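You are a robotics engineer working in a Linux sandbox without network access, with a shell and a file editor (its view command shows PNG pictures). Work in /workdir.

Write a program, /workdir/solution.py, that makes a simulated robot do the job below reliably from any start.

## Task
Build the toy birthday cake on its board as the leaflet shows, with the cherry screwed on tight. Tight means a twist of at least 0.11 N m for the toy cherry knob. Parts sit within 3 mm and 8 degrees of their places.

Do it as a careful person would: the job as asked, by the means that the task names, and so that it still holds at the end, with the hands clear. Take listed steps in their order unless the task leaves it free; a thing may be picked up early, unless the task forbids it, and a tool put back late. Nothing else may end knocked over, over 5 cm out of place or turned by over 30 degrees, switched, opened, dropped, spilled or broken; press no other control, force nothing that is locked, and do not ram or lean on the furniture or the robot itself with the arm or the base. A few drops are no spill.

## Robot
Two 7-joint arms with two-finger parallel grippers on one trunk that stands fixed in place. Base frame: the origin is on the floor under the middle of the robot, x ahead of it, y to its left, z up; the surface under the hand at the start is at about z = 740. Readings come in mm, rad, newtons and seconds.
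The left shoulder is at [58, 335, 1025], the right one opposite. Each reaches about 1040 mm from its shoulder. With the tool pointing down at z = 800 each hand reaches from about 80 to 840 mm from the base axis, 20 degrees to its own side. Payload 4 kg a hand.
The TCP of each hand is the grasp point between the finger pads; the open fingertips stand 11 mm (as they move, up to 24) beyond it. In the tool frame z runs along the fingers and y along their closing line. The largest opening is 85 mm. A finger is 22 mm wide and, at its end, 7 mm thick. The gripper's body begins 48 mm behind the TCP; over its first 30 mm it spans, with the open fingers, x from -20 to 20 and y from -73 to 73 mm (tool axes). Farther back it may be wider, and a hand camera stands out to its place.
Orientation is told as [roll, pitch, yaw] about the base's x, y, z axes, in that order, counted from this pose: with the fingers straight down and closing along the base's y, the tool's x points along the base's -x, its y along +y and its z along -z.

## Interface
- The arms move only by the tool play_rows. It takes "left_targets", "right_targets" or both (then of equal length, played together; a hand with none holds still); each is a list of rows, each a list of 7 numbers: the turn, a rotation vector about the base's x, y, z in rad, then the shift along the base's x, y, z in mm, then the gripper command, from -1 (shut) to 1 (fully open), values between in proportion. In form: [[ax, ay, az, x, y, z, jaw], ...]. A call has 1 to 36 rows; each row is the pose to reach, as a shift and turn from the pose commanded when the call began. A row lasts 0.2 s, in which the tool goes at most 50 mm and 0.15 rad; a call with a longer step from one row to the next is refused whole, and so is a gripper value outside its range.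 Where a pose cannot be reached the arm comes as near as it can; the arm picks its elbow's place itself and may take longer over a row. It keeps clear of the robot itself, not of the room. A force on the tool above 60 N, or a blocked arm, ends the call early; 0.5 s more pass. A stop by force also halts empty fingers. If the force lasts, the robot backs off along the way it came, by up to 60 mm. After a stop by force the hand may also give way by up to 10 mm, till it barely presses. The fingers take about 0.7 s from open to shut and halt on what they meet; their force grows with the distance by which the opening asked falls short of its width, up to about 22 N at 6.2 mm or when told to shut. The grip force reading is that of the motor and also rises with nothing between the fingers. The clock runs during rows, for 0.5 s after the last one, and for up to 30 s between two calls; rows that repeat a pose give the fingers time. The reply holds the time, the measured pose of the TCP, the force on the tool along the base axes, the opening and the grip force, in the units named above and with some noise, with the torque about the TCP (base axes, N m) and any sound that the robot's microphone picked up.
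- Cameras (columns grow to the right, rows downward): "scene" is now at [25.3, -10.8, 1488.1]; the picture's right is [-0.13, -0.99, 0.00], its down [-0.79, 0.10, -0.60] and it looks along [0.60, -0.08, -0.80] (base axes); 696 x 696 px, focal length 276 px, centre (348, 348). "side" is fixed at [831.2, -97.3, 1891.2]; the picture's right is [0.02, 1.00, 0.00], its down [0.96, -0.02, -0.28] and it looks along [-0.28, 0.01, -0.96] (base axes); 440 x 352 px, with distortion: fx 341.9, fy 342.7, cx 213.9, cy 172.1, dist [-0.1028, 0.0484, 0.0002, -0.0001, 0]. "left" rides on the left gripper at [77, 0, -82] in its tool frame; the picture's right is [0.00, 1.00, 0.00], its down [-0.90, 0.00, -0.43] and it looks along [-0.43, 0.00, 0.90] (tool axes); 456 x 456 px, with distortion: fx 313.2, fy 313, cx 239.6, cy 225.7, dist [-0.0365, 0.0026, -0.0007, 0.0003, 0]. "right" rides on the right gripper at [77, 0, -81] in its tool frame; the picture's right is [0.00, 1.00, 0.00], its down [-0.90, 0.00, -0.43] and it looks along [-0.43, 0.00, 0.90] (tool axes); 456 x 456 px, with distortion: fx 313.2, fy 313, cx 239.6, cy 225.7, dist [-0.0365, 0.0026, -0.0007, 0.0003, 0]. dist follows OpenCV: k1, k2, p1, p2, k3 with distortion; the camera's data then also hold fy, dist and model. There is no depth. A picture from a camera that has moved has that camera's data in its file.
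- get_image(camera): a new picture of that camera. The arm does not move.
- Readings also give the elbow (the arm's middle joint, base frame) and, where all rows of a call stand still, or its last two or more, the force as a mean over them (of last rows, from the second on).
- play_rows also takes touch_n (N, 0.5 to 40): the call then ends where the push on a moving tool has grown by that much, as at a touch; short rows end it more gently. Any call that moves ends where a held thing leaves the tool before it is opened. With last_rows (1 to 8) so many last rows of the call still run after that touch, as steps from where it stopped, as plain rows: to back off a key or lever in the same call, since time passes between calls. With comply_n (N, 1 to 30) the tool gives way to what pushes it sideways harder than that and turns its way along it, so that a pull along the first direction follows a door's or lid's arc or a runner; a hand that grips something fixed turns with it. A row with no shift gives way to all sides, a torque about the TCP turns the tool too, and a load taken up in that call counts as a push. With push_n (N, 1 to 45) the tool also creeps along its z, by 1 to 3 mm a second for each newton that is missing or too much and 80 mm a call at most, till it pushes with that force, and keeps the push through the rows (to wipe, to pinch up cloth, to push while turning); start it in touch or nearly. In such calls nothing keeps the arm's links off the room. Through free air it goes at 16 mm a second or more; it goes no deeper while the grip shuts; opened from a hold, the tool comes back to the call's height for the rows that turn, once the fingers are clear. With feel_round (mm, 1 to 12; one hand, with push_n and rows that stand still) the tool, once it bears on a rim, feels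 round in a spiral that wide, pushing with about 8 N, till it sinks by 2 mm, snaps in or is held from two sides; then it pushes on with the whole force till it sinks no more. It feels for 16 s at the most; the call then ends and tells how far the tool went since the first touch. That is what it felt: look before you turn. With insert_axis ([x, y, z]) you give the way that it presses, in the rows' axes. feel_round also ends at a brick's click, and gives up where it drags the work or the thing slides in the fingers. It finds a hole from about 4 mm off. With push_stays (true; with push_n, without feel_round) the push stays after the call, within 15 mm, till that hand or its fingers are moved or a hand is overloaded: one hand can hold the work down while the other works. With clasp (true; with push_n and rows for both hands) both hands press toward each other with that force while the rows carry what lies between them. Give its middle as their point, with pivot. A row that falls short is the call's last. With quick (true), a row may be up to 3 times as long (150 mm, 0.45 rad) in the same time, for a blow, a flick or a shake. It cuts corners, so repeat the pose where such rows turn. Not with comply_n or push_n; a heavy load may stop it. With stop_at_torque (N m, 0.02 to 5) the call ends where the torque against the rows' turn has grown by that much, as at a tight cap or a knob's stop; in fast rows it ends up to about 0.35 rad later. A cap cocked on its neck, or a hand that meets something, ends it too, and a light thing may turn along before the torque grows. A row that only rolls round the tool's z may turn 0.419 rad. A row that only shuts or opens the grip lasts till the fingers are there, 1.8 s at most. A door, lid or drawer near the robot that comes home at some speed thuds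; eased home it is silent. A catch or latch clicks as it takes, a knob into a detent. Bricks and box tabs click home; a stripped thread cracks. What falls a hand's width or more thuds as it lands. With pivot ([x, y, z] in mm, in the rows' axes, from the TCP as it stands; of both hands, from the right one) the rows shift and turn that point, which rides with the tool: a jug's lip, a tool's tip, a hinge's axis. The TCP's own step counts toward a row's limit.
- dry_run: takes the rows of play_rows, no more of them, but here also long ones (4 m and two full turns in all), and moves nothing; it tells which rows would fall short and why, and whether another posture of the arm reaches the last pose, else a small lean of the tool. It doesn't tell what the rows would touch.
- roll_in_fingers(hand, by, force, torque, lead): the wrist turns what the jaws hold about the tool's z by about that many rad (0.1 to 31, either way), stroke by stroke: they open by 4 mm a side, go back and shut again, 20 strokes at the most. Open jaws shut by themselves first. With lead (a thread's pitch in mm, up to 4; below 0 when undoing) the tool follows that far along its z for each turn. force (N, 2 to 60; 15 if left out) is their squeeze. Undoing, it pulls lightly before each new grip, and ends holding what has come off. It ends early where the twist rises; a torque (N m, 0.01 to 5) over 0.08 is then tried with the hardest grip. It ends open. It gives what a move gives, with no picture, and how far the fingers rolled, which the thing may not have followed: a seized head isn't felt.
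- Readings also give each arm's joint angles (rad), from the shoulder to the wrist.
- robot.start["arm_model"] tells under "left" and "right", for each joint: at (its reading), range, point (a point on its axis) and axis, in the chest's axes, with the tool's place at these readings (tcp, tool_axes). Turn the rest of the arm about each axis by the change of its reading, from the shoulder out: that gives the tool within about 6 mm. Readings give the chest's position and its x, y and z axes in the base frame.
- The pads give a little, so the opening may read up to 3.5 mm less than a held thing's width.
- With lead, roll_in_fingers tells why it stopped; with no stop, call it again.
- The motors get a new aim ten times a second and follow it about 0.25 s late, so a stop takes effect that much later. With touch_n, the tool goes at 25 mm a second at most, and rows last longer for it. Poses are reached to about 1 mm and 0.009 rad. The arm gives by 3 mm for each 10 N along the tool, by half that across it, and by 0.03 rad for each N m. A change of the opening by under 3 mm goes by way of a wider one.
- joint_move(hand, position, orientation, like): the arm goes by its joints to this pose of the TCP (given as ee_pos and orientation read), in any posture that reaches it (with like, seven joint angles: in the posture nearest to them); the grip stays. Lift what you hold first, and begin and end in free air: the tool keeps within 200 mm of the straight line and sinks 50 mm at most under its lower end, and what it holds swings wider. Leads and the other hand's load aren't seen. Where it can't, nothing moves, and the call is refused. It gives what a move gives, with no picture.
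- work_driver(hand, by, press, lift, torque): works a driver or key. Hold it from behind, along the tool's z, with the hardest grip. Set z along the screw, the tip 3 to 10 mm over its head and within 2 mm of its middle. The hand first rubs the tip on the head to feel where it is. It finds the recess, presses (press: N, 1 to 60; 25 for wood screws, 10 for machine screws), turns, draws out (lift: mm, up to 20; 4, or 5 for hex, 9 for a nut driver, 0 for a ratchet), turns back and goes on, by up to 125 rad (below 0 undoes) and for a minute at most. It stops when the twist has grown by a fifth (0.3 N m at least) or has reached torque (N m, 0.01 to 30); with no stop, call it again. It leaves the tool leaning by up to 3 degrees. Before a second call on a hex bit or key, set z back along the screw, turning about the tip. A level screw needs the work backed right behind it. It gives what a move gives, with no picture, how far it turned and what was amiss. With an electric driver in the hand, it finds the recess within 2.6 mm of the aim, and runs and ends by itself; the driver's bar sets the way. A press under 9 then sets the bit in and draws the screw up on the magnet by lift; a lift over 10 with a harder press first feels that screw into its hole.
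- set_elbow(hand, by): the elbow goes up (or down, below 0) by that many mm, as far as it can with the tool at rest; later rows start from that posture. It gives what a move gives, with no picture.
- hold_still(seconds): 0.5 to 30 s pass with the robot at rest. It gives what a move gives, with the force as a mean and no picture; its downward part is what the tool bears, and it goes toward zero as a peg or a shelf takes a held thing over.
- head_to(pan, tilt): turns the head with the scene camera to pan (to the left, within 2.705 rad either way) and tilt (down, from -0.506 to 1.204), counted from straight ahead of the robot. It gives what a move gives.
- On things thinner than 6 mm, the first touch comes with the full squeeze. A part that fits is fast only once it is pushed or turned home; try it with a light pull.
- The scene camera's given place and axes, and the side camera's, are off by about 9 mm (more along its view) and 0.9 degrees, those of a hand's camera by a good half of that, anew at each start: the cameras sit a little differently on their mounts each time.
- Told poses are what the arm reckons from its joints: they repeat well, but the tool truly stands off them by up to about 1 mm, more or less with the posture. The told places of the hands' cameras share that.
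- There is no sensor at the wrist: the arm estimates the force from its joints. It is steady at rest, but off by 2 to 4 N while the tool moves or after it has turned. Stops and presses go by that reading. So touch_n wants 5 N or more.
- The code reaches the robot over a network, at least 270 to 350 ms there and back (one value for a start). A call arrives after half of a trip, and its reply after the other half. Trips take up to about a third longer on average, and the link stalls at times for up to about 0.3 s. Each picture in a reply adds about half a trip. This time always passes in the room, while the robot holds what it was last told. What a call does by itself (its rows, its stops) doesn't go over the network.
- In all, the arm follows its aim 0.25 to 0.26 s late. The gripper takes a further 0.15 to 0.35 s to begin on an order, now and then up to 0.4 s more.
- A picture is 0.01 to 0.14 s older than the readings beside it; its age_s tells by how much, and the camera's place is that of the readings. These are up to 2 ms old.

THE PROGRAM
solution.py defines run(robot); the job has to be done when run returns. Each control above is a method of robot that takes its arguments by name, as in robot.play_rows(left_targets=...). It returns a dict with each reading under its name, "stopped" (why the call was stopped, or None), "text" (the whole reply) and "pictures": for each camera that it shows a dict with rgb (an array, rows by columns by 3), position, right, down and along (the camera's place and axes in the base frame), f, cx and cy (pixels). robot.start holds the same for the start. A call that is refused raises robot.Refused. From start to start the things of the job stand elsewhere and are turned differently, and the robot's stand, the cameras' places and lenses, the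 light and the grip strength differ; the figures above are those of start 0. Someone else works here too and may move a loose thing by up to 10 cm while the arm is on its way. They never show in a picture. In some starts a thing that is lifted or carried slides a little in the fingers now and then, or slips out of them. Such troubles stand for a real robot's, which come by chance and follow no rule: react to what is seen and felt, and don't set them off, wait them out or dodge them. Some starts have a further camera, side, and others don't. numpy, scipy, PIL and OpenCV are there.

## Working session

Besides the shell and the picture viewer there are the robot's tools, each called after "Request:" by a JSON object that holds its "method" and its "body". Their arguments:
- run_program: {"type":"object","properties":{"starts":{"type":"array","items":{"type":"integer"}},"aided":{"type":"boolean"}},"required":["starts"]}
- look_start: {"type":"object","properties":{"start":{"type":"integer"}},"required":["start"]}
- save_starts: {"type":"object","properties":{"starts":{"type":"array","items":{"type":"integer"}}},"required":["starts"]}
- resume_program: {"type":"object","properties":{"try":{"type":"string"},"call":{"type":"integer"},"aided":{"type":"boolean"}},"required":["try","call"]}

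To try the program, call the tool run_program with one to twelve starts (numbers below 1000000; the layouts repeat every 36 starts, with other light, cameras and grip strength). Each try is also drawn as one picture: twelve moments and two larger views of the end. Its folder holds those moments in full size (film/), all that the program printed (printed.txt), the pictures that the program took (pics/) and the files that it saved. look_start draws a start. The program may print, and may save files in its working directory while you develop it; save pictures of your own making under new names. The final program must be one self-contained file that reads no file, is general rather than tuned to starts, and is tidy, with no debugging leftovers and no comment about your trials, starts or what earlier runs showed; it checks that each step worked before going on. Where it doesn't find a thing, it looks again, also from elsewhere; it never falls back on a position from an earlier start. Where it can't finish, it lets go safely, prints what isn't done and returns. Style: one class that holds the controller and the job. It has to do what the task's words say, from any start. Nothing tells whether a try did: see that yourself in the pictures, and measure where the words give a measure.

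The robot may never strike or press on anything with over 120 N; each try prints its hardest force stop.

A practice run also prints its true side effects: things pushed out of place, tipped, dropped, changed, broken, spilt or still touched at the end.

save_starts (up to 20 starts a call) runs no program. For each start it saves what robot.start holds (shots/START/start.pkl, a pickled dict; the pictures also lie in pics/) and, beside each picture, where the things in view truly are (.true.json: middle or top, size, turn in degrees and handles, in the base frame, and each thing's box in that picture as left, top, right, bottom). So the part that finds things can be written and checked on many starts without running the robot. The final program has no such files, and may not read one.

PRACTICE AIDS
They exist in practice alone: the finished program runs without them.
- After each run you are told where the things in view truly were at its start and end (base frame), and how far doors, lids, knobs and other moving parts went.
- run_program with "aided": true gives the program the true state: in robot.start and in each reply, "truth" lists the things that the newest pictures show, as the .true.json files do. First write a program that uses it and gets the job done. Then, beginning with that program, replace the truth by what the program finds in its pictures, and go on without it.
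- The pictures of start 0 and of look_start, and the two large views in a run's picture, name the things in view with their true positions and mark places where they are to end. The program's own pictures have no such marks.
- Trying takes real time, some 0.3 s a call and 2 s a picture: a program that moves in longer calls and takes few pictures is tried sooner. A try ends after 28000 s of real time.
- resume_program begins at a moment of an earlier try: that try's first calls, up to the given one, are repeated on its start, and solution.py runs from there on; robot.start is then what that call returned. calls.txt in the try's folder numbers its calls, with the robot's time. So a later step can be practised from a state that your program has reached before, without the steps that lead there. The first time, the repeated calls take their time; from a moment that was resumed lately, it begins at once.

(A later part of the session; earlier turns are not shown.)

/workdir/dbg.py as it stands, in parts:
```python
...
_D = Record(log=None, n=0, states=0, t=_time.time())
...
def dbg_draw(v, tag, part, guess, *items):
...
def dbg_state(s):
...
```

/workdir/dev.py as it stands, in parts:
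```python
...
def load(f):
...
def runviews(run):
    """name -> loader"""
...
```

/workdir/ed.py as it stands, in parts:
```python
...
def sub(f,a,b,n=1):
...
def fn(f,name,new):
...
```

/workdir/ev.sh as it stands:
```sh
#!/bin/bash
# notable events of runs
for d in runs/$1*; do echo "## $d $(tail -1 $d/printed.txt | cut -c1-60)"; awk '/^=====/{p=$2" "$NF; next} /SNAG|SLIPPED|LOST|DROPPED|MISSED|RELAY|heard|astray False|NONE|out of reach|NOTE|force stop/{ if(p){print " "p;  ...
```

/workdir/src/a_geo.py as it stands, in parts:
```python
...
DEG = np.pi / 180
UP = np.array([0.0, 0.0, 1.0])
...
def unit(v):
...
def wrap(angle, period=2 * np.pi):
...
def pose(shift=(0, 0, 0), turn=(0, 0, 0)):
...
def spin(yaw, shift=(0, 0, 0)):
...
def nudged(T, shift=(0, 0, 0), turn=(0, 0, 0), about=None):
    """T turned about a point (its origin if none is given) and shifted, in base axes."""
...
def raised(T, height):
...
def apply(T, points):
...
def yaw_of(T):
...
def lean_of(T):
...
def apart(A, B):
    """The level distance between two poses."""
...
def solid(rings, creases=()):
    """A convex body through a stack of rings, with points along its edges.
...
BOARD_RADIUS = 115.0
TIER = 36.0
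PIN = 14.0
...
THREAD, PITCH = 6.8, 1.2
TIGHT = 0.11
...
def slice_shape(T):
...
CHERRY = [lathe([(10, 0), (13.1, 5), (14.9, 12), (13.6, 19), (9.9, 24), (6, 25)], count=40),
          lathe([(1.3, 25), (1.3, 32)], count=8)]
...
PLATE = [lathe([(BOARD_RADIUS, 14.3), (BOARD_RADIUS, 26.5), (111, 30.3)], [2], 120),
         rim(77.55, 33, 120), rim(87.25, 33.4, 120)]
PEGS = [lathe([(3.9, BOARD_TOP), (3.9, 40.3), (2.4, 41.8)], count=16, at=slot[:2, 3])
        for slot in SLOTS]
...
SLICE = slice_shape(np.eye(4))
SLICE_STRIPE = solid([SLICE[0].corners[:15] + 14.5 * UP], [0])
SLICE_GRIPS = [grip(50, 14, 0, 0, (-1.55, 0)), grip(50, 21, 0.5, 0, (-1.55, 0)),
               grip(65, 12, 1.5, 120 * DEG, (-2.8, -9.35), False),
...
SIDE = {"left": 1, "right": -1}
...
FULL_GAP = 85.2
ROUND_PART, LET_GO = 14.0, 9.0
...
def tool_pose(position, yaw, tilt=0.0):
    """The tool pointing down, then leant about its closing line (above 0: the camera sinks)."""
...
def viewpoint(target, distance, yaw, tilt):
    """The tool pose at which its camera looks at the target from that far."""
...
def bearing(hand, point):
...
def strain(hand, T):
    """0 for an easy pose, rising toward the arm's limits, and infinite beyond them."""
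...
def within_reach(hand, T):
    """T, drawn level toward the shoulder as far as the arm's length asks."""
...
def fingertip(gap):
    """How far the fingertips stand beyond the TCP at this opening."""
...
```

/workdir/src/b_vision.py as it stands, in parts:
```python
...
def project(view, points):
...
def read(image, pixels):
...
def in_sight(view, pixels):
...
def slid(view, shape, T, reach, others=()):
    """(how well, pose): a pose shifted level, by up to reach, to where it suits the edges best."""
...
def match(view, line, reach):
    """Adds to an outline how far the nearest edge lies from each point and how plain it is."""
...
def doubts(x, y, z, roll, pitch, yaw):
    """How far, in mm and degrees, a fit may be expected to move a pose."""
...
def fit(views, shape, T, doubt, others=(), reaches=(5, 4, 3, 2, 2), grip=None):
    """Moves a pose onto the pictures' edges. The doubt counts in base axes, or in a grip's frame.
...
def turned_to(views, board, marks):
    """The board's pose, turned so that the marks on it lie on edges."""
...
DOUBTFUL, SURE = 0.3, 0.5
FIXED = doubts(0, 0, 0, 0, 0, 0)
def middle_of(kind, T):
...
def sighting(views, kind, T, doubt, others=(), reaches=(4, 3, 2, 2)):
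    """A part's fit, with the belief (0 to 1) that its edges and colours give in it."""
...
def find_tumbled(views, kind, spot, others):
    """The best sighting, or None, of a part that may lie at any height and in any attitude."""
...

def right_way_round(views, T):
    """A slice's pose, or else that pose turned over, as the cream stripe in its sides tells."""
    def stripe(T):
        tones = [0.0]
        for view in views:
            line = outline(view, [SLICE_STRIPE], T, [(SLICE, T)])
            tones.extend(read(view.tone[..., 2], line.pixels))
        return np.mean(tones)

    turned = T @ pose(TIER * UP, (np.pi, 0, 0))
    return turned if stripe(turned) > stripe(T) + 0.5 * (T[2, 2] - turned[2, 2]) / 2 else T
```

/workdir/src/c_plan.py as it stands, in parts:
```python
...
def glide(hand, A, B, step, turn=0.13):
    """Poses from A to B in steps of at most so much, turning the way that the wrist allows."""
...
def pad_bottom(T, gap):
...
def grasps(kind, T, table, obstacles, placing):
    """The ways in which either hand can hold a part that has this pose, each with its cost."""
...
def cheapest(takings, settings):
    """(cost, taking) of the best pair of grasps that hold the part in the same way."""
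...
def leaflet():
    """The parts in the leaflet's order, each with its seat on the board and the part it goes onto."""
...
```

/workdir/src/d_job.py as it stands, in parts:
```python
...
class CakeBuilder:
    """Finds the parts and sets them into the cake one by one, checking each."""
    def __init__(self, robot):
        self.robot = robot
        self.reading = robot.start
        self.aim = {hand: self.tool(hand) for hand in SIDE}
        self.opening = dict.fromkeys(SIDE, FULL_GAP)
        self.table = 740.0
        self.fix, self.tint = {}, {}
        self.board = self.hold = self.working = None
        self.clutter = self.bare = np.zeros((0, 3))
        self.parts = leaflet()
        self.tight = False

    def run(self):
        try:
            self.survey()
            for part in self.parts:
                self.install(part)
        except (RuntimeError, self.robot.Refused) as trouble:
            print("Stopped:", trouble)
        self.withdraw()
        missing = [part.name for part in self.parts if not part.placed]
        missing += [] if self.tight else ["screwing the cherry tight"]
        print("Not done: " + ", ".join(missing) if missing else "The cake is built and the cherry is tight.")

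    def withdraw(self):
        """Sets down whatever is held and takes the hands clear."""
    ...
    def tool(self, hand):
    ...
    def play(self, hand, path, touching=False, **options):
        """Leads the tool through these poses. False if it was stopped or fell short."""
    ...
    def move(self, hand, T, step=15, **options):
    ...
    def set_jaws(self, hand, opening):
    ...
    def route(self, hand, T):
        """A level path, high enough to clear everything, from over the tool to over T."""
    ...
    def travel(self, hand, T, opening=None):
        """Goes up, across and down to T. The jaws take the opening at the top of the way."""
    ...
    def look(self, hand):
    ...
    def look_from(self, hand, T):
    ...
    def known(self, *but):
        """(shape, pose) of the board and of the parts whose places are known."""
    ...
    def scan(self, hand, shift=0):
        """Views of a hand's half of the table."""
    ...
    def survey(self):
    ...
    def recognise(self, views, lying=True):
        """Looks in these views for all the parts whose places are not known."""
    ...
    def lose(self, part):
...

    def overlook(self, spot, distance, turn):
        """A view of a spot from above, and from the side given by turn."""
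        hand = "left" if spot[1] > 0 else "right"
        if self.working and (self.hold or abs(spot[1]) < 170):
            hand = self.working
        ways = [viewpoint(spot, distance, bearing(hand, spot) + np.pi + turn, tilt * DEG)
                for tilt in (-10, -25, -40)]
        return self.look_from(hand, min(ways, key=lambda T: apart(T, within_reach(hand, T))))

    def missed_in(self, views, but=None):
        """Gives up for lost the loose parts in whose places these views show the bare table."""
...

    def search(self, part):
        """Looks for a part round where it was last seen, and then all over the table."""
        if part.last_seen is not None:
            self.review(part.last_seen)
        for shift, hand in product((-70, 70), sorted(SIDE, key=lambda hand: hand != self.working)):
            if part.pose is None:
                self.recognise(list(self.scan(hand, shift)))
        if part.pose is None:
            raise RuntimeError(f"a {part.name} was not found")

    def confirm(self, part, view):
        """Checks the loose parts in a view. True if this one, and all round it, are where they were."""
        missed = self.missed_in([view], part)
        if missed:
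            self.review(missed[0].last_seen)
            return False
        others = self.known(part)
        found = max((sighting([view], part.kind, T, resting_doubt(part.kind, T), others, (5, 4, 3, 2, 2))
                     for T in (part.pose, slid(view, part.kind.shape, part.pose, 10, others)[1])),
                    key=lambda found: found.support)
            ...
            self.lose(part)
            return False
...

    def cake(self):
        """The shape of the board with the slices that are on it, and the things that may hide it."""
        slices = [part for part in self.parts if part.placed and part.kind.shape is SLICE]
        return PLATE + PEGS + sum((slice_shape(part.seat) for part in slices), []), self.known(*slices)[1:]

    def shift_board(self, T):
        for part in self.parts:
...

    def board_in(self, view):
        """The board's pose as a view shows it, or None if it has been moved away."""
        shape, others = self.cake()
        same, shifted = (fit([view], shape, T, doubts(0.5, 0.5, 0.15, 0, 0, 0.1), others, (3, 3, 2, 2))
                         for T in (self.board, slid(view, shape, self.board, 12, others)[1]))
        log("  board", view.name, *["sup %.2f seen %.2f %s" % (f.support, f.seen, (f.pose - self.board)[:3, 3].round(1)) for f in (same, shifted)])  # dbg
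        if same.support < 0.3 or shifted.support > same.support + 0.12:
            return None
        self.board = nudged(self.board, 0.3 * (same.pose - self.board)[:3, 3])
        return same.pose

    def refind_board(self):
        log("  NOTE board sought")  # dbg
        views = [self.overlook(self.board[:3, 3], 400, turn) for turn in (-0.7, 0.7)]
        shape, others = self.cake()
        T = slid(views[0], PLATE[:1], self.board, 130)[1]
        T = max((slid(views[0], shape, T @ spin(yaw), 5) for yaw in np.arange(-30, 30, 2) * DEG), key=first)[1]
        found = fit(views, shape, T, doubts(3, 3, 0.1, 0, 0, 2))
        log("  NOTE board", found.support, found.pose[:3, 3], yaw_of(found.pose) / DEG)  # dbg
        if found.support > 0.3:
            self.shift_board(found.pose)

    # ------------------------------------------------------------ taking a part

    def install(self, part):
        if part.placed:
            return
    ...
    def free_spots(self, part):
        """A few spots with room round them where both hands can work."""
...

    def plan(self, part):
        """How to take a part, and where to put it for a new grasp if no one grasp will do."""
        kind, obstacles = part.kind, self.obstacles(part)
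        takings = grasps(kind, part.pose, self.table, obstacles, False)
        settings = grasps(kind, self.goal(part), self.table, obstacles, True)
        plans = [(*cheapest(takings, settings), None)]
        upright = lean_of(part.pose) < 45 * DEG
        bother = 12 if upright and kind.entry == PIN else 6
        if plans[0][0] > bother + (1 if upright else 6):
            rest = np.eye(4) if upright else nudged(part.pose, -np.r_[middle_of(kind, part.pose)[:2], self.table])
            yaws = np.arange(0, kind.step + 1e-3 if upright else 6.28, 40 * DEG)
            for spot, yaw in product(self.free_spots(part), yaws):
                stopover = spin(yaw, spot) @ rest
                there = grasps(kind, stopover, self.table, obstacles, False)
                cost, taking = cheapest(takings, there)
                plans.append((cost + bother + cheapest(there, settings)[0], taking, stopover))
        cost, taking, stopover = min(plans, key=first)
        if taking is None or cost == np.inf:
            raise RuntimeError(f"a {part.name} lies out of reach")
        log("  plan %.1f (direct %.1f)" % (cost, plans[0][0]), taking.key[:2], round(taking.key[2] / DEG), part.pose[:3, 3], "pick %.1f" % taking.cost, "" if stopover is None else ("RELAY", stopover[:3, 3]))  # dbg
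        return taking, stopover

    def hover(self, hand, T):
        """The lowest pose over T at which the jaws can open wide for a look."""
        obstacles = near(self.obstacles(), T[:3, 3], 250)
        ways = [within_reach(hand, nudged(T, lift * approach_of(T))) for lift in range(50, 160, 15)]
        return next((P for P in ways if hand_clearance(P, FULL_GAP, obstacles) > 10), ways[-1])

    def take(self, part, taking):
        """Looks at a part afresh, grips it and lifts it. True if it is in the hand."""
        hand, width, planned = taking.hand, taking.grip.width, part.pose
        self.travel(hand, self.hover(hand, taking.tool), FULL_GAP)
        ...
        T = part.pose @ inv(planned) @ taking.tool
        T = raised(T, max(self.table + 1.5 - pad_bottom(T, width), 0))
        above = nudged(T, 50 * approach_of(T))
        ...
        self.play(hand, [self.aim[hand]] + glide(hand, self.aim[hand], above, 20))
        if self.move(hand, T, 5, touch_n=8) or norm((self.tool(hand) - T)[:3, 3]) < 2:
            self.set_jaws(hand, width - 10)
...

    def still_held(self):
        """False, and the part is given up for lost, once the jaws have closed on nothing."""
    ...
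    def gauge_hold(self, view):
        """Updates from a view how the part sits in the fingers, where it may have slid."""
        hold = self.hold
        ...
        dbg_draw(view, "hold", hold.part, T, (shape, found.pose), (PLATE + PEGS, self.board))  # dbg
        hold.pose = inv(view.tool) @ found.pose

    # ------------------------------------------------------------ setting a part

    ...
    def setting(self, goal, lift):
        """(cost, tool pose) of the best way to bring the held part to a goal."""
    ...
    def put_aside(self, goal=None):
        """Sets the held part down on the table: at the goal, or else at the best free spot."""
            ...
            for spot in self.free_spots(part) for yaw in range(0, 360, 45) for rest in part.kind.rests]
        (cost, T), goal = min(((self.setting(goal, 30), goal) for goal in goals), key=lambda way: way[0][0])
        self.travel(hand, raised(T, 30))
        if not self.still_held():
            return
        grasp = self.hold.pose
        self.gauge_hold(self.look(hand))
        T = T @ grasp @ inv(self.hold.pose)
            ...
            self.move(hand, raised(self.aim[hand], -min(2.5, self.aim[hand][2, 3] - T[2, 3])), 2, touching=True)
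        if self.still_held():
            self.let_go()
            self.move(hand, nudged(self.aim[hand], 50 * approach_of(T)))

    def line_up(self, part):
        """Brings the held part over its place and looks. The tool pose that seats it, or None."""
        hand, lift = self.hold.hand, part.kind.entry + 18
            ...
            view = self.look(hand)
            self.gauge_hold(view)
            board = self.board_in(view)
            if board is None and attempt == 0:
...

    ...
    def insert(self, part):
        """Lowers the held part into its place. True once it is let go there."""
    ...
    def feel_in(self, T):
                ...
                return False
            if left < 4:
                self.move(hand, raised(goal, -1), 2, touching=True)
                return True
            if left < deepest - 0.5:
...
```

```bash
cd /workdir && cat > t.py <<'E'
from ed import *
V,J,P,G='b_vision.py','d_job.py','c_plan.py','a_geo.py'
sub(G,'''SLICE_STRIPE = solid([SLICE[0].corners[:15] + 14.5 * UP], [0])
''','')
sub(G,'TIER = 36.0','TIER, STRIPE = 36.0, 14.3')
fn(V,'right_way_round','''
def right_way_round(views, T):
    """A slice's pose, or else that pose turned over, as the cream stripe in its sides tells."""
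    foot, normals = np.split(SLICE[0].corners, 2)[0], SLICE[0].normals[:-2] @ T[:3, :3].T
    middles, contrasts = (foot + np.roll(foot, -1, 0)) / 2, [T[2, 2]]
    for view in views:
        stripe, mirrored = (project(view, apply(T, middles + z * UP)) for z in (STRIPE, TIER - STRIPE))
        shown = (normals @ unit(view.camera[:3, 3] - T[:3, 3]) > 0.45) & in_sight(view, stripe)
        contrasts.extend((read(view.tone, stripe) - read(view.tone, mirrored))[shown, 2])
    return T if np.mean(contrasts) > -0.5 * T[2, 2] else T @ pose(TIER * UP, (np.pi, 0, 0))
''')
fn(J,'overlook','''
    def overlook(self, spot, distance, turns):
        """Views of a spot from above, one from each side given in turns."""
        hand, views = "left" if spot[1] > 0 else "right", []
        if self.working and (self.hold or SIDE[self.working] * spot[1] > -100):
            hand = self.working
        for turn in turns:
            ways = [viewpoint(spot, distance, bearing(hand, spot) + np.pi + turn, tilt * DEG)
                    for tilt in (0, -10, -25, -40)]
            views.append(self.look_from(hand, min(ways, key=lambda T: max(apart(T, within_reach(hand, T)), 40))))
        return views
''')
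fn(J,'review','''
    def review(self, spot, part):
        """Looks afresh at what lies round a spot, and with special care for one part."""
        spot = np.r_[spot[:2], self.table + 40]
        views = self.overlook(spot, 320, (-1.5, 0, 1.5))
        self.missed_in(views)
        self.recognise(views)
        kind, others = part.kind, self.known(part)
        sightings = [] if part.pose is None else [sighting(views, kind, part.pose, FIXED, others, (2,))]
        if not sightings or sightings[0].belief < SURE + 0.1:
            sightings += filter(None, [find_tumbled(views, kind, spot, others + [(PLATE + PEGS, self.board)])])
        found = max(sightings, key=lambda found: found.likeness + 0.05 * (found is sightings[0]), default=None)
        log("  NOTE review", views[0].name, *["%.2f sup %.2f %s lean %d |" % (f.likeness, f.support, f.pose[:3, 3].round(1), lean_of(f.pose) / DEG) for f in sightings])  # dbg
        if part is self.next_part():
            home = self.home_sighting(views, part)
            log("  NOTE home %.2f sup %.2f" % (home.likeness, home.support))  # dbg
            if home.likeness > max(DOUBTFUL, 0.75 * found.likeness if found else 0):
                found = home
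        if found and found.likeness > DOUBTFUL:
            part.pose = right_way_round(views, found.pose) if kind.shape is SLICE else found.pose
            [dbg_draw(view, "review", part, part.pose, (kind.shape, part.pose)) for view in views]  # dbg
''')
fn(J,'search','''
    def search(self, part):
        """Looks for a part round where it was last seen, then on the board and all over the table."""
        for shift in (-70, 70):
            if part.pose is None and part.last_seen is not None:
                self.review(part.last_seen, part)
            for hand in sorted(SIDE, key=lambda hand: hand != self.working):
                if part.pose is None:
                    self.recognise(list(self.scan(hand, shift)))
            if part.pose is None:
                self.review(self.board[:3, 3], part)
        if part.pose is None:
            raise RuntimeError(f"a {part.name} was not found")
''')
sub(J,'self.review(missed[0].last_seen)','self.review(missed[0].last_seen, missed[0])')
fn(J,'cake','''
    def cake(self):
        """The pegs and the slices on the board as one shape, and the things that may hide it."""
        slices = [part for part in self.parts if part.placed and part.kind.shape is SLICE]
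        return sum((slice_shape(part.seat) for part in slices), PEGS), self.known(*slices)[1:]
''')
fn(J,'board_in','''
    def board_in(self, view):
        """The board's pose as a view shows it, or None if it has been moved away."""
        marks, others = self.cake()
        same, shifted = (fit([view], PLATE + marks, T, doubts(0.5, 0.5, 0.15, 0, 0, 0.1), others, (3, 3, 2, 2))
                         for T in (self.board, slid(view, PLATE + marks, self.board, 12, others)[1]))
        log("  board", view.name, *["sup %.2f seen %.2f %s" % (f.support, f.seen, (f.pose - self.board)[:3, 3].round(1)) for f in (same, shifted)])  # dbg
        found = shifted if shifted.support > same.support + 0.1 else same
        if found.support < DOUBTFUL or apart(found.pose, self.board) > 3:
            return None
        self.board = nudged(self.board, 0.3 * (found.pose - self.board)[:3, 3])
        return found.pose
''')
fn(J,'shift_board','')
fn(J,'refind_board','''
    def refind_board(self):
        """Finds the board anew, with all that is built on it."""
        views, (marks, others) = self.overlook(self.board[:3, 3], 360, (-1, 1)), self.cake()
        loose = doubts(3, 3, 0.1, 0, 0, 2)
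        T = fit(views, PLATE, slid(views[0], PLATE[:1], self.board, 130)[1], doubts(3, 3, 0.1, 0, 0, 0)).pose
        same, moved = (fit(views, PLATE + marks, guess, loose) for guess in (self.board, turned_to(views, T, marks)))
        found = moved if moved.support > same.support + 0.02 else same
        log("  NOTE board", *["%.2f %s %.1f" % (f.support, f.pose[:3, 3].round(1), yaw_of(f.pose) / DEG) for f in (same, moved)])  # dbg
        if found.support > DOUBTFUL:
            for part in self.parts:
                if part.placed:
                    part.pose = found.pose @ inv(self.board) @ part.pose
            self.board = found.pose
''')
sub(J,'views, (marks, others) = self.overlook(self.board[:3, 3], 360, (-1, 1)), self.cake()','views, marks = self.overlook(self.board[:3, 3], 360, (-1, 1)), self.cake()[0]')
fn(J,'install','''
    def next_part(self):
        return next((part for part in self.parts if not part.placed), None)

    def install(self, part):
        log("=====", part.name, self.reading["clock"])  # dbg
        dbg_state(self)  # dbg
        for _ in range(12):
            if part.pose is None:
                self.search(part)
            if self.at_home(part):
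                part.placed = part.kind.shape is not CHERRY or self.screw(part)
                if part.placed:
                    return
                self.lose(part)
                self.refind_board()
                continue
            taking, stopover = self.plan(part)
            if not self.take(part, taking):
                continue
            if stopover is not None:
                self.put_aside(stopover)
            elif self.insert(part):
                self.check_seat(part, taking.hand)
        raise RuntimeError(f"a {part.name} could not be made fast in its place")
''')
fn(J,'run','''
    def run(self):
        try:
            self.survey()
            while self.next_part():
                self.install(self.next_part())
        except (RuntimeError, self.robot.Refused) as trouble:
            print("Stopped:", trouble)
        self.withdraw()
        missing = ", ".join(part.name for part in self.parts if not part.placed)
        print("Not done: " + missing if missing else "The cake is built and the cherry is tight.")
''')
sub(J,'''        self.tight = False
''','')
fn(J,'plan','''
    def plan(self, part):
        """How to take a part, and where to put it for a new grasp if no one grasp will do."""
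        kind, obstacles = part.kind, self.obstacles(part)
        takings = grasps(kind, part.pose, self.floor(part), obstacles, False)
        settings = grasps(kind, self.goal(part), self.table, obstacles, True)
        plans = [(*cheapest(takings, settings), None)]
        for rest in kind.rests[:1] if lean_of(part.pose) < 45 * DEG else kind.rests:
            # A part that stands on its pin falls over easily.
            bother = 12 if kind.entry == PIN and not lean_of(rest) else 6
            if min(plans, key=first)[0] < bother + (1 if lean_of(part.pose) < 45 * DEG else 6):
                continue
            yaws = np.arange(0, 6.28 if lean_of(rest) else kind.step or DEG, 40 * DEG)
            for spot, yaw in product(self.free_spots(part), yaws):
                stopover = spin(yaw, spot) @ rest
                there = grasps(kind, stopover, self.table, obstacles, False)
                cost, taking = cheapest(takings, there)
                onward = cheapest(there, settings)[0]
                if lean_of(rest) < lean_of(part.pose) - 45 * DEG:
                    onward = min(onward, 40)
                plans.append((cost + bother + onward, taking, stopover))
        cost, taking, stopover = min(plans, key=first)
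        if cost == np.inf:
            raise RuntimeError(f"a {part.name} lies out of reach")
        log("  plan %.1f (direct %.1f)" % (cost, plans[0][0]), taking.key[:2], round(taking.key[2] / DEG), part.pose[:3, 3], "pick %.1f" % taking.cost, "" if stopover is None else ("RELAY", stopover[:3, 3], round(lean_of(stopover) / DEG)))  # dbg
        return taking, stopover

    def floor(self, part):
        """The height of what a loose part lies on."""
        return max(self.table, apply(part.pose, part.kind.cloud)[:, 2].min() - 1)
''')
sub(J,'max(self.table + 1.5 - pad_bottom(T, width), 0)','max(self.floor(part) + 1.5 - pad_bottom(T, width), 0)')
sub(J,'norm((self.tool(hand) - T)[:3, 3]) < 2:','norm((self.tool(hand) - T)[:3, 3]) < 3.5:')
sub(J,'''        hold.pose = inv(view.tool) @ found.pose
''','''        hold.pose = inv(view.tool) @ found.pose
        return norm(middle_of(hold.part.kind, found.pose) - middle_of(hold.part.kind, T))
''')
sub(J,'how the part sits in the fingers, where it may have slid."""','how the part sits in the fingers. Gives how far it has slid."""')
sub(J,'''            self.gauge_hold(view)
''','''            if self.gauge_hold(view) > 2.5 and part.kind.shape is CHERRY:
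                # One view of a ball does not tell a slide downward from one sideways.
                break
''')
sub(J,'''        (cost, T), goal = min(((self.setting(goal, 30), goal) for goal in goals), key=lambda way: way[0][0])
''','''        ways = [(*self.setting(goal, 30), lean_of(goal)) for goal in goals]
        _, T, _ = min(ways, key=lambda way: way[0] + 10 * way[2])
''')
sub(J,'''            if not self.still_held():
                return False
        self.put_aside()
''','''            if self.still_held():
                self.refind_board()
            if not self.still_held():
                return False
        self.put_aside()
''')
sub(J,'''            if left < 4:
                self.move(hand, raised(goal, -1), 2, touching=True)
''','''            if left < (7 if entry == PIN else 4):
                self.move(hand, raised(goal, max(left - 3.5, -1)), 2, touching=True)
''')
fn(J,'seated','''
    def at_home(self, part):
        off, loose = inv(self.goal(part)) @ part.pose, THREAD * (part.kind.shape is CHERRY)
        return (norm(off[:2, 3]) < 3 and -3 < off[2, 3] < 3 + loose and lean_of(off) < 6 * DEG
                and abs(wrap(yaw_of(off), part.kind.step or DEG)) < 7 * DEG)

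    def home_sighting(self, views, part):
        """How well the views show a part in its place; the cherry may be anywhere on its thread."""
        heights = np.linspace(0, THREAD, 4) if part.kind.shape is CHERRY else [0]
        return max((sighting(views, part.kind, raised(self.goal(part), z), doubts(0.7, 0.7, 0.1, 0, 0, 2),
                             self.known(part)) for z in heights), key=lambda found: found.support)

    def check_seat(self, part, hand):
        """Looks at a part that was let go, and gives it up for lost unless it plainly sits in its place."""
        self.move(hand, self.hover(hand, self.aim[hand]))
        self.set_jaws(hand, FULL_GAP)
        view, goal = self.look(hand), self.goal(part)
        home = self.home_sighting([view], part)
        free = max((sighting([view], part.kind, raised(goal, z), doubts(2, 2, 4, 4, 4, 4), self.known(part))
                    for z in (0, 6, 12)), key=lambda found: found.support)
        log("  seated", view.name, *["sup %.2f bel %.2f seen %.2f %s lean %.1f |" % (f.support, f.likeness, f.seen, (f.pose - goal)[:3, 3].round(1), lean_of(f.pose) / DEG) for f in (home, free)])  # dbg
        dbg_draw(view, "seated", part, goal, (part.kind.shape, home.pose))  # dbg
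        astray = norm((free.pose - home.pose)[:3, 3]) > 3 or lean_of(free.pose) > 8 * DEG
        part.pose = home.pose
        if astray and home.support < 0.6 * free.support or home.likeness < 0.08 or not self.at_home(part):
            self.lose(part)
''')
fn(J,'screw','''
    def screw(self, cherry):
        """Rolls the cherry down the stud. True once it is down and has stopped a hard twist three times."""
        width, goal = cherry.kind.grips[0].width, self.goal(cherry)
        over = {hand: tool_pose(apply(goal, (4.5 + fingertip(width)) * UP), bearing(hand, goal[:3, 3]) + np.pi)
                for hand in SIDE}
        hand = min(SIDE, key=lambda hand: strain(hand, over[hand]) + (hand != self.working))
        self.travel(hand, raised(over[hand], 45), width + ROUND_PART)
        turns, stops = 0.0, 0
        for _ in range(20):
            if not self.move(hand, over[hand], 10):
                return False
            if stops == 3:
                return self.ease_back(cherry, hand, turns)
            self.reading = self.robot.roll_in_fingers(hand=hand, by=2 * np.pi, lead=PITCH,
                                                      torque=TIGHT * (2.5 if turns < 8 else 1.6))
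            rolled, why = self.reading["fingers rolled"], str(self.reading["stopped"])
            turns += rolled / (2 * np.pi)
            stops = (stops * (rolled < 0.5) + 1) * ("twist" in why)
            self.aim[hand] = self.tool(hand)
            log("  rolled", self.reading["clock"], rolled, self.reading["strokes"], why, (self.aim[hand] - over[hand])[:3, 3])  # dbg
            wrist = self.reading[hand + "_joint angles"][6]
            if abs(wrist) > 1.5:
                self.play(hand, [nudged(self.aim[hand], turn=SIDE[hand] * wrist / 2 * UP)])
            if "nothing" in why:
                break
        self.set_jaws(hand, width + ROUND_PART)
        return False

    def ease_back(self, cherry, hand, turns):
        """Turns cherry and core back from the end of the core's play. True if the cherry is fully down."""
        width, goal = cherry.kind.grips[0].width, self.goal(cherry)
        self.set_jaws(hand, width - 10)
        self.move(hand, nudged(self.aim[hand], turn=4.5 * DEG * UP), touching=True)
        self.set_jaws(hand, width + ROUND_PART)
        view = self.look(hand)
        found = max((fit([view], CHERRY, raised(goal, z), doubts(0.4, 0.4, 3, 0, 0, 0), grip=goal)
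                     for z in (0, 3, THREAD)), key=lambda found: found.support)
        log("  cherry", view.name, "sup %.2f" % found.support, (found.pose - goal)[:3, 3])  # dbg
        dbg_draw(view, "cherry", cherry, goal, (CHERRY, found.pose))  # dbg
        cherry.pose = goal
        return min(found.pose[2, 3] - goal[2, 3], THREAD + 2 - PITCH * turns) < 3
''')
E
python3 t.py; cat >> dbg.py <<'E'

import os as _os, json as _json
_line_up = CakeBuilder.line_up
def _dropping(s, part):
    if not hasattr(_D, 'drops'):
        _D.rng = np.random.default_rng(int(abs(s.fix['left'][:3, 3]).sum() * 1e4) + int(_time.time()))
        cfg = _json.load(open('/workdir/drops.json')) if _os.path.exists('/workdir/drops.json') else {'p': [0] * 19, 'r': [0, 1]}
        _D.cfg = cfg; _D.drops = {i for i in range(19) if _D.rng.random() < cfg['p'][i]}
    i = [k for k, q in enumerate(s.parts) if q is part][0]
    if i in _D.drops:
        _D.drops.discard(i); hand = s.hold.hand; lift = part.kind.entry + 18
        T = raised(s.setting(s.goal(part), lift)[1], lift); path = s.route(hand, T); r = _D.rng.uniform(*_D.cfg['r'])
        path = [P for P in path if apart(P, T) > r] or path[:1]
        s.play(hand, glide(hand, s.aim[hand], path[0], 25) + path)
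        if s.still_held():
            w = s.hold.width; s.set_jaws(hand, w + 4); s.set_jaws(hand, w - 10)
            log('  NOTE emulated drop at %d mm' % apart(path[-1], T), (s.tool(hand) @ s.hold.pose)[:3, 3])
        if not s.still_held(): return None
    return _line_up(s, part)
CakeBuilder.line_up = _dropping
E
./build.sh; python3 -m pyflakes solution.py 2>&1 | head; cat > t.py <<'E'
from dev import *
import time
def log(*a): print(*a)
get,st=runviews('013_start4')
s=CakeBuilder.__new__(CakeBuilder); s.parts=leaflet(); s.hold=None
d=dict(st[-1])
for p,(T,pl) in zip(s.parts,d.pop('parts')): p.pose,p.placed=T,pl
vars(s).update(d)
part=s.next_part(); print(part.name); part.pose=None
views=[get(65),get(66)]
t=time.time(); f=find_tumbled(views,part.kind,np.array([573,75,780.]),s.known(part)+[(PLATE+PEGS,s.board)]); print(time.time()-t,f.likeness,f.support,f.pose[:3,3],lean_of(f.pose)/DEG,s.goal(part)[:3,3])
h=s.home_sighting(views,part); print(h.likeness,h.support)
for i in (0,3,6,11,12):
    part=s.parts[i]
    t=time.time(); f=find_tumbled(views,part.kind,np.array([573,75,780.]),s.known(part)+[(PLATE+PEGS,s.board)]); 
    h=s.home_sighting(views,part)
    print(part.name,round(time.time()-t,1),f and (round(f.likeness,2),round(f.support,2),f.pose[:3,3],lean_of(f.pose)/DEG),s.goal(part)[:3,3],h.likeness)
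E
OMP_NUM_THREADS=1 python3 t.py
```

```text
1679 solution.py
python3.13: No module named pyflakes
berry
1.172821044921875 0.8387542133439733 0.8387542133439733 [572.33  75.97 792.11] 1.331065537922384 [572.99  75.68 791.19]
0.7362345008974004 0.7362345008974004
chocolate slice 28.3 (np.float64(0.48), 0.55, array([673.77,  87.21, 776.14]), np.float64(29.19367493926763)) [665.58  76.05 769.19] 0.676538638809473
pink slice 13.2 (np.float64(0.65), 0.72, array([622.03, 116.02, 765.48]), np.float64(19.35514141866359)) [619.63 102.47 769.19] 0.8013082809991888
core 7.2 (np.float64(0.19), 0.42, array([728.18, 208.97, 734.76]), np.float64(87.60938048147007)) [619.73  49.47 769.19] 0.17885084067679896
icing disc 1.3 None [619.66  49.57 851.19] 0.6319635882115812
cherry 1.0 (np.float64(0.57), 0.57, array([627.15,  44.14, 863.2 ]), np.float64(50.02270291402958)) [619.66  49.57 863.19] 0.7619175602394166
```

```bash
cd /workdir && cat > calls.sh <<'E'
#!/bin/bash
# call numbers at which each part begins
grep '^=====' runs/$1/log.txt | while read l; do c=$(echo $l | awk '{print $NF}'); echo "$l -> $(awk -v c=$c '{d=$2-c; if(d<0)d=-d; if(!n||d<b){b=d;n=$1}} END{print n}' runs/$1/calls.txt)"; done | tr '\n' ';' | sed 's/===== //g'; echo
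E
chmod +x calls.sh; ./calls.sh 013_start6; echo 013_start6 > resume.txt; python3 -c "
import json; json.dump({'p':[1]*19,'r':[0,130]},open('drops.json','w'))"
```

```text
chocolate slice 127.1 -> 54;chocolate slice 218.6 -> 92;chocolate slice 253.4 -> 109;pink slice 294.7 -> 131;pink slice 327.5 -> 148;pink slice 362.1 -> 165;core 420.4 -> 194;sponge disc 466.4 -> 214;jam disc 513.1 -> 233;cream disc 550.4 -> 250;sponge disc 587.0 -> 267;icing disc 632.6 -> 286;cherry 674.5 -> 305;berry 974.2 -> 346;berry 1017.7 -> 365;berry 1056.4 -> 384;candle 1093.4 -> 401;candle 1130.5 -> 420;candle 1166.9 -> 439;
```

Request:
{"method": "resume_program", "body": {"try": "013_start6", "call": 54}}

```text
start 6: the program ran to its end; ended at 1087 s after 450 calls; force stops 0; side effects: none; picture: runs/015_start6/film.png
truly, at the start (base frame, mm): chocolate toy slice middle [601.0, 239.0, 758.0], turned 58.0 degrees; pink toy slice middle [393.0, -61.0, 758.0], turned 85.0 degrees; chocolate toy slice middle [543.0, 365.0, 758.0], turned -112.0 degrees; pink toy slice middle [693.0, -415.0, 758.0], turned 103.0 degrees; chocolate toy slice middle [445.0, 83.0, 758.0], turned -113.0 degrees; pink toy slice middle [468.0, 253.0, 758.0], turned -24.0 degrees; six-sided toy cake core middle [340.0, -227.0, 793.0], turned 5.0 degrees; toy sponge disc middle [532.0, -165.0, 747.0], turned -120.0 degrees; toy jam disc middle [695.0, -315.0, 744.0], turned -101.0 degrees; toy cream disc middle [648.0, -215.0, 744.0], turned 153.0 degrees; toy sponge disc middle [834.0, -304.0, 747.0], turned 54.0 degrees; toy icing disc middle [528.0, -309.0, 746.0], turned -42.0 degrees; toy berry middle [631.0, 317.0, 761.0], turned 70.0 degrees; toy candle middle [725.0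, 385.0, 783.0], turned -90.0 degrees; toy berry middle [702.0, 546.0, 761.0], turned -159.0 degrees; toy candle middle [725.0, 305.0, 783.0], turned -90.0 degrees
truly, at the end (base frame, mm): chocolate toy slice middle [576.0, 76.0, 788.0], turned 150.0 degrees; pink toy slice middle [361.0, 19.0, 758.0], turned 116.0 degrees; chocolate toy slice middle [593.0, 3.0, 796.0], turned -96.0 degrees; pink toy slice middle [693.0, -415.0, 758.0], turned 103.0 degrees; chocolate toy slice middle [664.0, 76.0, 788.0], turned 29.0 degrees; pink toy slice middle [468.0, 253.0, 758.0], turned -24.0 degrees; six-sided toy cake core middle [340.0, -227.0, 793.0], turned 5.0 degrees; toy sponge disc middle [532.0, -165.0, 747.0], turned -120.0 degrees; toy jam disc middle [695.0, -315.0, 744.0], turned -101.0 degrees; toy cream disc middle [648.0, -215.0, 744.0], turned 153.0 degrees; toy sponge disc middle [834.0, -304.0, 747.0], turned 54.0 degrees; toy icing disc middle [528.0, -309.0, 746.0], turned -42.0 degrees; toy berry middle [631.0, 317.0, 761.0], turned 70.0 degrees; toy candle middle [725.0, 385.0, 783.0], turned -90.0 degrees; toy berry middle [702.0, 546.0, 761.0], turned -159.0 degrees; toy candle middle [725.0, 305.0, 783.0], turned -90.0 degrees
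Stopped: a pink slice lies out of reach
Not done: pink slice, pink slice, pink slice, core, sponge disc, jam disc, cream disc, sponge disc, icing disc, cherry, berry, berry, berry, candle, candle, candle
```

```bash
cd /workdir && ./ev.sh 015
```

```text
## runs/015_start6 Not done: pink slice, pink slice, pink slice, core, sponge d
 chocolate 127.1
  NOTE emulated drop at 131 mm [532.9  79.5 844.2]
  DROPPED
  LOST chocolate slice [532.9  79.5 844.2]
  NOTE review p2 0.81 sup 0.85 [472.8  78.4 765.2] lean 89 |
  NOTE home 0.07 sup 0.20
  plan 13.5 (direct inf) ('right', 0) -60 [472.8  78.4 765.2] pick 3.9 ('RELAY', array([380. ,  50. , 739.6]), 0)
  SNAG 9.1
 chocolate 277.7
  NOTE emulated drop at 50 mm [582.1 126.4 844.4]
  DROPPED
  LOST chocolate slice [582.1 126.4 844.4]
  found chocolate slice NONE
  NOTE review p11 0.50 sup 0.52 [570.1 124.5 788.8] lean 117 |
  NOTE home 0.14 sup 0.21
  plan 61.7 (direct inf) ('left', 1) 98 [570.1 124.5 788.8] pick 44.8 ('RELAY', array([390. ,  50. , 765.3]), 90)
  MISSED
  LOST chocolate slice [568.  124.5 788.8]
  found chocolate slice NONE
  NOTE review p15 0.87 sup 0.88 [582.2 124.9 773.4] lean 0 |
  NOTE home 0.16 sup 0.24
 chocolate 443.7
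  NOTE emulated drop at 86 mm [601.7  81.2 844.4]
  DROPPED
  LOST chocolate slice [601.7  81.2 844.4]
  found chocolate slice NONE
  NOTE review p22 0.66 sup 0.67 [599.5  38.  796. ] lean 90 |
  NOTE home 0.21 sup 0.25
  plan 19.2 (direct inf) ('right', 2) -60 [599.5  38.  796. ] pick 8.4 ('RELAY', array([390. ,  50. , 739.6]), 0)
  hold p26 0.39 [-0.2  0.2 -0. ] 0.0 0.54 [-0.3 -0.1  2. ] 17.1 SLIPPED
  SNAG 19.6 19.0 18.7 18.2 17.6 16.7 16.0 14.2 14.2 14.1 14.2
  NOTE board 0.77 [619.7  50.2 739.5] 30.0 0.77 [619.7  50.2 739.4] 30.0
  hold p31 0.34 [ 0.  -0.2  0. ] -0.1 0.52 [-0.2  0.1 15.2] -0.1 SLIPPED
  SNAG 4.8 4.8 4.4 4.6 4.6 4.6 4.8 4.7 4.9
  NOTE board 0.78 [619.8  50.3 739.3] 30.0 0.78 [619.8  50.3 739.3] 30.0
  hold p34 0.37 [ 0.2 -0.   0. ] 0.1 0.52 [-2.5  0.1 14.1] 14.5 SLIPPED
  SNAG 20.2 20.6 20.0 20.3 19.9 20.2 20.2 20.1 20.1
  NOTE board 0.77 [619.8  50.3 739.2] 30.1 0.78 [619.8  50.3 739.2] 30.1
  hold p40 0.33 [-0.3  0.   0. ] -0.1 0.47 [ 0.4 -0.  -3.7] 10.3 SLIPPED
  SNAG 6.5 6.4 6.8 6.5 6.3 5.9 6.0 5.9 6.1 5.8 5.6
  NOTE board 0.78 [619.8  50.4 739.2] 30.0 0.78 [619.8  50.4 739.2] 30.0
  hold p44 0.31 [ 0.2 -0.2  0.1] 0.0 0.46 [-1.5 -0.  15.1] 13.8 SLIPPED
  hold p45 0.45 [-0.   0.1  0.2] -0.2 0.64 [ 0.7  0.2 13.2] 9.5 SLIPPED
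  hold p47 0.31 [-0.1 -0.   0.1] -0.0 0.45 [-0.1 -0.2  8.6] -0.1 SLIPPED
  SNAG 5.1 4.4
 pink 1016.3
  NOTE emulated drop at 83 mm [551.7  54.2 843.9]
  DROPPED
  LOST pink slice [551.7  54.2 843.9]
  found pink slice NONE
  NOTE review p50 0.38 sup 0.78 [829.4  15.9 779.1] lean 98 |
  NOTE home 0.00 sup 0.44
```

```bash
cd /workdir && cat > m.py <<'E'
import sys,cv2,numpy as np,os,glob
run=sys.argv[1]; cols=int(sys.argv[2]); size=int(sys.argv[3]); d=glob.glob(f'/workdir/runs/{run}*')[0]
fs=[f for f in sorted(glob.glob(d+'/pics/*.png'),key=lambda f:int(f.split('/')[-1].split('_')[0])) if '/000_' not in f and 'scene' not in f]
n=open(d+'/log.txt').read().count(' pic p'); fs=fs[-n:]
ims=[]
for k in sys.argv[4:]:
    raw=k.endswith('r'); k=k.strip('r')
    f=f'{d}/p{k}.jpg'; im=cv2.imread(f if os.path.exists(f) and not raw else fs[int(k)-1]); im=cv2.resize(im,(size,size),interpolation=cv2.INTER_AREA)
    cv2.putText(im,k,(5,22),0,.8,(255,255,0),2); ims.append(im)
while len(ims)%cols: ims.append(ims[0]*0)
cv2.imwrite('/workdir/v/a.png',np.vstack([np.hstack(ims[i:i+cols]) for i in range(0,len(ims),cols)]))
E
python3 m.py 015 4 400 11 12 13 22 23 26 28 48 50 51 52 31; grep 'p2[5-9]\|p4[5-8]' runs/015_start6/log.txt | grep -v pic
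```

```text
  confirm p25 sup 0.39 bel 0.12 seen 1.00 [-0.3 -0.  -0. ]
  hold p26 0.39 [-0.2  0.2 -0. ] 0.0 0.54 [-0.3 -0.1  2. ] 17.1 SLIPPED
  confirm p27 sup 0.45 bel 0.36 seen 1.00 [ 1.   1.4 -0. ]
  hold p28 0.38 [-0.1 -0.2 -0. ] 0.1 0.43 [-0.1 -0.1 -8.8] 0.0 
  board p28 sup 0.70 seen 0.46 [-0.1  0.3 -0.2] sup 0.70 seen 0.46 [-0.1  0.3 -0.2]
  hold p45 0.45 [-0.   0.1  0.2] -0.2 0.64 [ 0.7  0.2 13.2] 9.5 SLIPPED
  confirm p46 sup 0.46 bel 0.35 seen 1.00 [-9.7  3.7 -0. ]
  hold p47 0.31 [-0.1 -0.   0.1] -0.0 0.45 [-0.1 -0.2  8.6] -0.1 SLIPPED
  board p47 sup 0.74 seen 0.48 [ 0.3 -0.4  0.5] sup 0.65 seen 0.48 [ 1.2 -0.2  0.3]
  seated p48 sup 0.24 bel 0.24 seen 0.84 [0.4 0.2 0. ] lean 0.0 | sup 0.25 bel 0.24 seen 1.00 [-0.5  0.  12.4] lean 0.5 |
```

View /workdir/v/a.png

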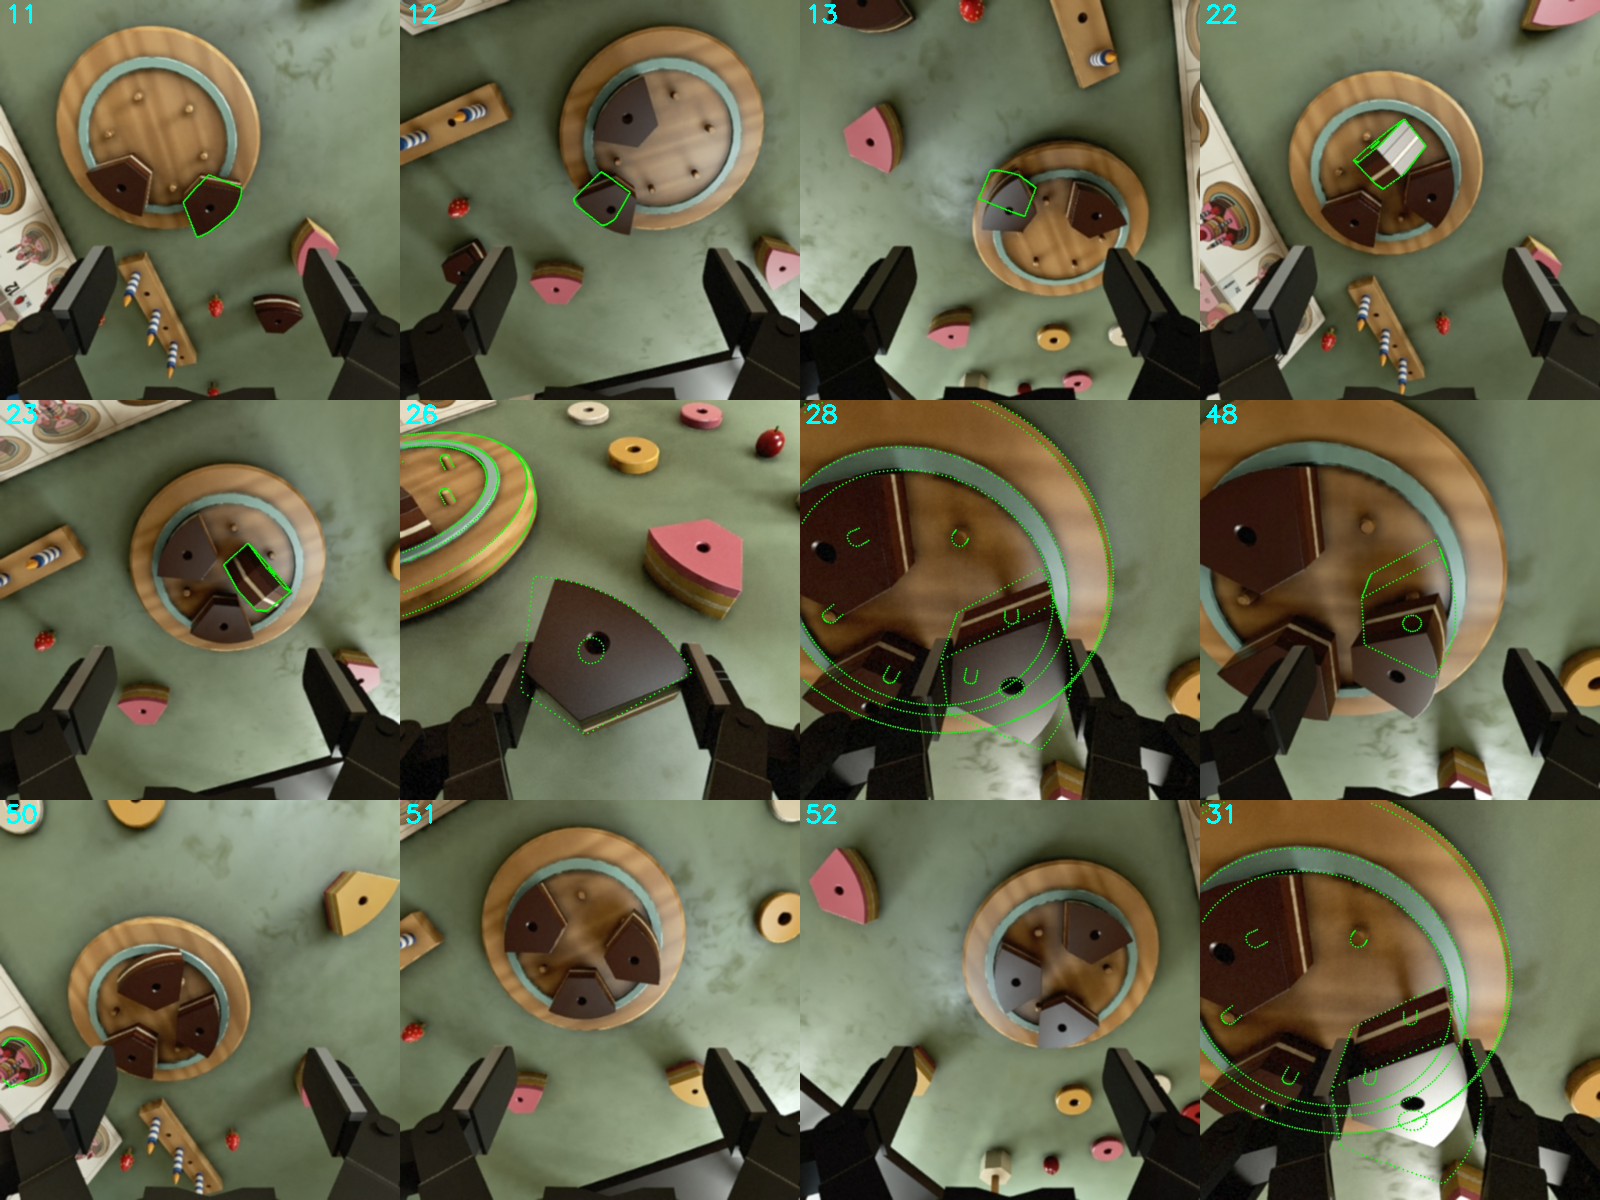

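```bash
cd /workdir && cat > stats.py <<'E'
import re,sys,glob,collections,numpy as np
S=collections.defaultdict(list)
for pre in sys.argv[1:]:
  for f in glob.glob(f'runs/{pre}*/log.txt'):
    k=None
    for l in open(f):
        if l.startswith('====='): k=l.split()[1]
        m=re.match(r'  confirm p\d+ sup ([\d.]+)',l)
        if m: S['confirm',k].append(float(m[1]))
        m=re.match(r'  hold p\d+ ([\d.]+) \[.*?\] \S+ ([\d.]+)',l)
        if m: S['hold',k].append(max(float(m[1]),float(m[2])))
        m=re.match(r'  seated p\d+ sup ([\d.]+) bel ([\d.]+).*?\| sup ([\d.]+)',l)
        if m: S['seat',k].append(float(m[1])); S['seatlike',k].append(float(m[2])); S['ratio',k].append(float(m[1])/max(float(m[3]),.01))
for t in ('confirm','hold','seat','seatlike','ratio'):
    print(t)
    for (tt,k),v in S.items():
        if tt==t: print('  %-10s n%3d med %.2f low'%(k,len(v),np.median(v)),np.round(sorted(v)[:5],2))
E
python3 stats.py 013_start1 013_start22 013_start3 013_start4 013_start6 012
```

```text
confirm
  chocolate  n 16 med 0.81 low [0.16 0.61 0.67 0.74 0.76]
  pink       n 18 med 0.89 low [0.67 0.79 0.81 0.82 0.83]
  core       n  5 med 0.83 low [0.72 0.82 0.83 0.87 0.91]
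  sponge     n 10 med 0.81 low [0.68 0.71 0.79 0.79 0.81]
  jam        n  5 med 0.79 low [0.55 0.72 0.79 0.91 0.92]
  cream      n  5 med 0.79 low [0.62 0.73 0.79 0.79 0.85]
  icing      n  5 med 0.74 low [0.66 0.72 0.74 0.78 0.88]
  cherry     n  6 med 0.74 low [0.67 0.69 0.71 0.77 0.8 ]
  berry      n 15 med 0.84 low [0.54 0.75 0.76 0.78 0.8 ]
  candle     n  9 med 0.87 low [0.65 0.74 0.82 0.84 0.87]
hold
  chocolate  n 17 med 0.84 low [0.78 0.78 0.81 0.81 0.82]
  pink       n 19 med 0.88 low [0.79 0.79 0.82 0.83 0.84]
  core       n  5 med 0.65 low [0.59 0.6  0.65 0.67 0.82]
  sponge     n 10 med 0.78 low [0.71 0.72 0.74 0.74 0.77]
  jam        n  5 med 0.84 low [0.78 0.84 0.84 0.86 0.87]
  cream      n  5 med 0.81 low [0.79 0.81 0.81 0.85 0.9 ]
  icing      n  5 med 0.76 low [0.75 0.75 0.76 0.76 0.81]
  cherry     n  6 med 0.85 low [0.73 0.78 0.85 0.86 0.86]
  berry      n 17 med 0.82 low [0.55 0.65 0.75 0.76 0.8 ]
  candle     n  9 med 0.74 low [0.7  0.7  0.71 0.73 0.74]
seat
  chocolate  n 15 med 0.82 low [0.36 0.63 0.68 0.7  0.73]
  pink       n 15 med 0.85 low [0.64 0.71 0.73 0.74 0.77]
  core       n  5 med 0.80 low [0.56 0.73 0.8  0.82 0.9 ]
  sponge     n 10 med 0.84 low [0.71 0.77 0.81 0.82 0.84]
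  jam        n  5 med 0.79 low [0.68 0.78 0.79 0.84 0.88]
  cream      n  5 med 0.86 low [0.84 0.84 0.86 0.96 0.97]
  icing      n  5 med 0.82 low [0.69 0.8  0.82 0.84 0.84]
  cherry     n  4 med 0.79 low [0.66 0.77 0.81 0.9 ]
  berry      n 11 med 0.73 low [0.48 0.61 0.69 0.72 0.73]
  candle     n  9 med 0.83 low [0.73 0.75 0.78 0.81 0.83]
seatlike
  chocolate  n 15 med 0.82 low [0.36 0.61 0.63 0.68 0.69]
  pink       n 15 med 0.85 low [0.64 0.71 0.73 0.74 0.77]
  core       n  5 med 0.73 low [0.56 0.57 0.73 0.82 0.9 ]
  sponge     n 10 med 0.84 low [0.71 0.77 0.81 0.82 0.84]
  jam        n  5 med 0.79 low [0.68 0.78 0.79 0.84 0.88]
  cream      n  5 med 0.86 low [0.84 0.84 0.86 0.96 0.97]
  icing      n  5 med 0.82 low [0.69 0.8  0.82 0.84 0.84]
  cherry     n  4 med 0.79 low [0.66 0.77 0.81 0.89]
  berry      n 11 med 0.73 low [0.48 0.61 0.69 0.72 0.73]
  candle     n  9 med 0.83 low [0.73 0.75 0.78 0.81 0.83]
ratio
  chocolate  n 15 med 0.94 low [0.75 0.81 0.86 0.88 0.9 ]
  pink       n 15 med 0.98 low [0.71 0.8  0.84 0.88 0.89]
  core       n  5 med 0.96 low [0.81 0.92 0.96 1.04 1.1 ]
  sponge     n 10 med 0.97 low [0.87 0.91 0.96 0.96 0.96]
  jam        n  5 med 0.98 low [0.87 0.96 0.98 0.98 0.98]
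  cream      n  5 med 0.95 low [0.88 0.92 0.95 0.98 0.99]
  icing      n  5 med 1.00 low [0.96 0.99 1.   1.01 1.01]
  cherry     n  4 med 0.87 low [0.75 0.8  0.93 0.99]
  berry      n 11 med 0.82 low [0.51 0.71 0.77 0.77 0.78]
  candle     n  9 med 0.97 low [0.9  0.91 0.92 0.95 0.97]
```

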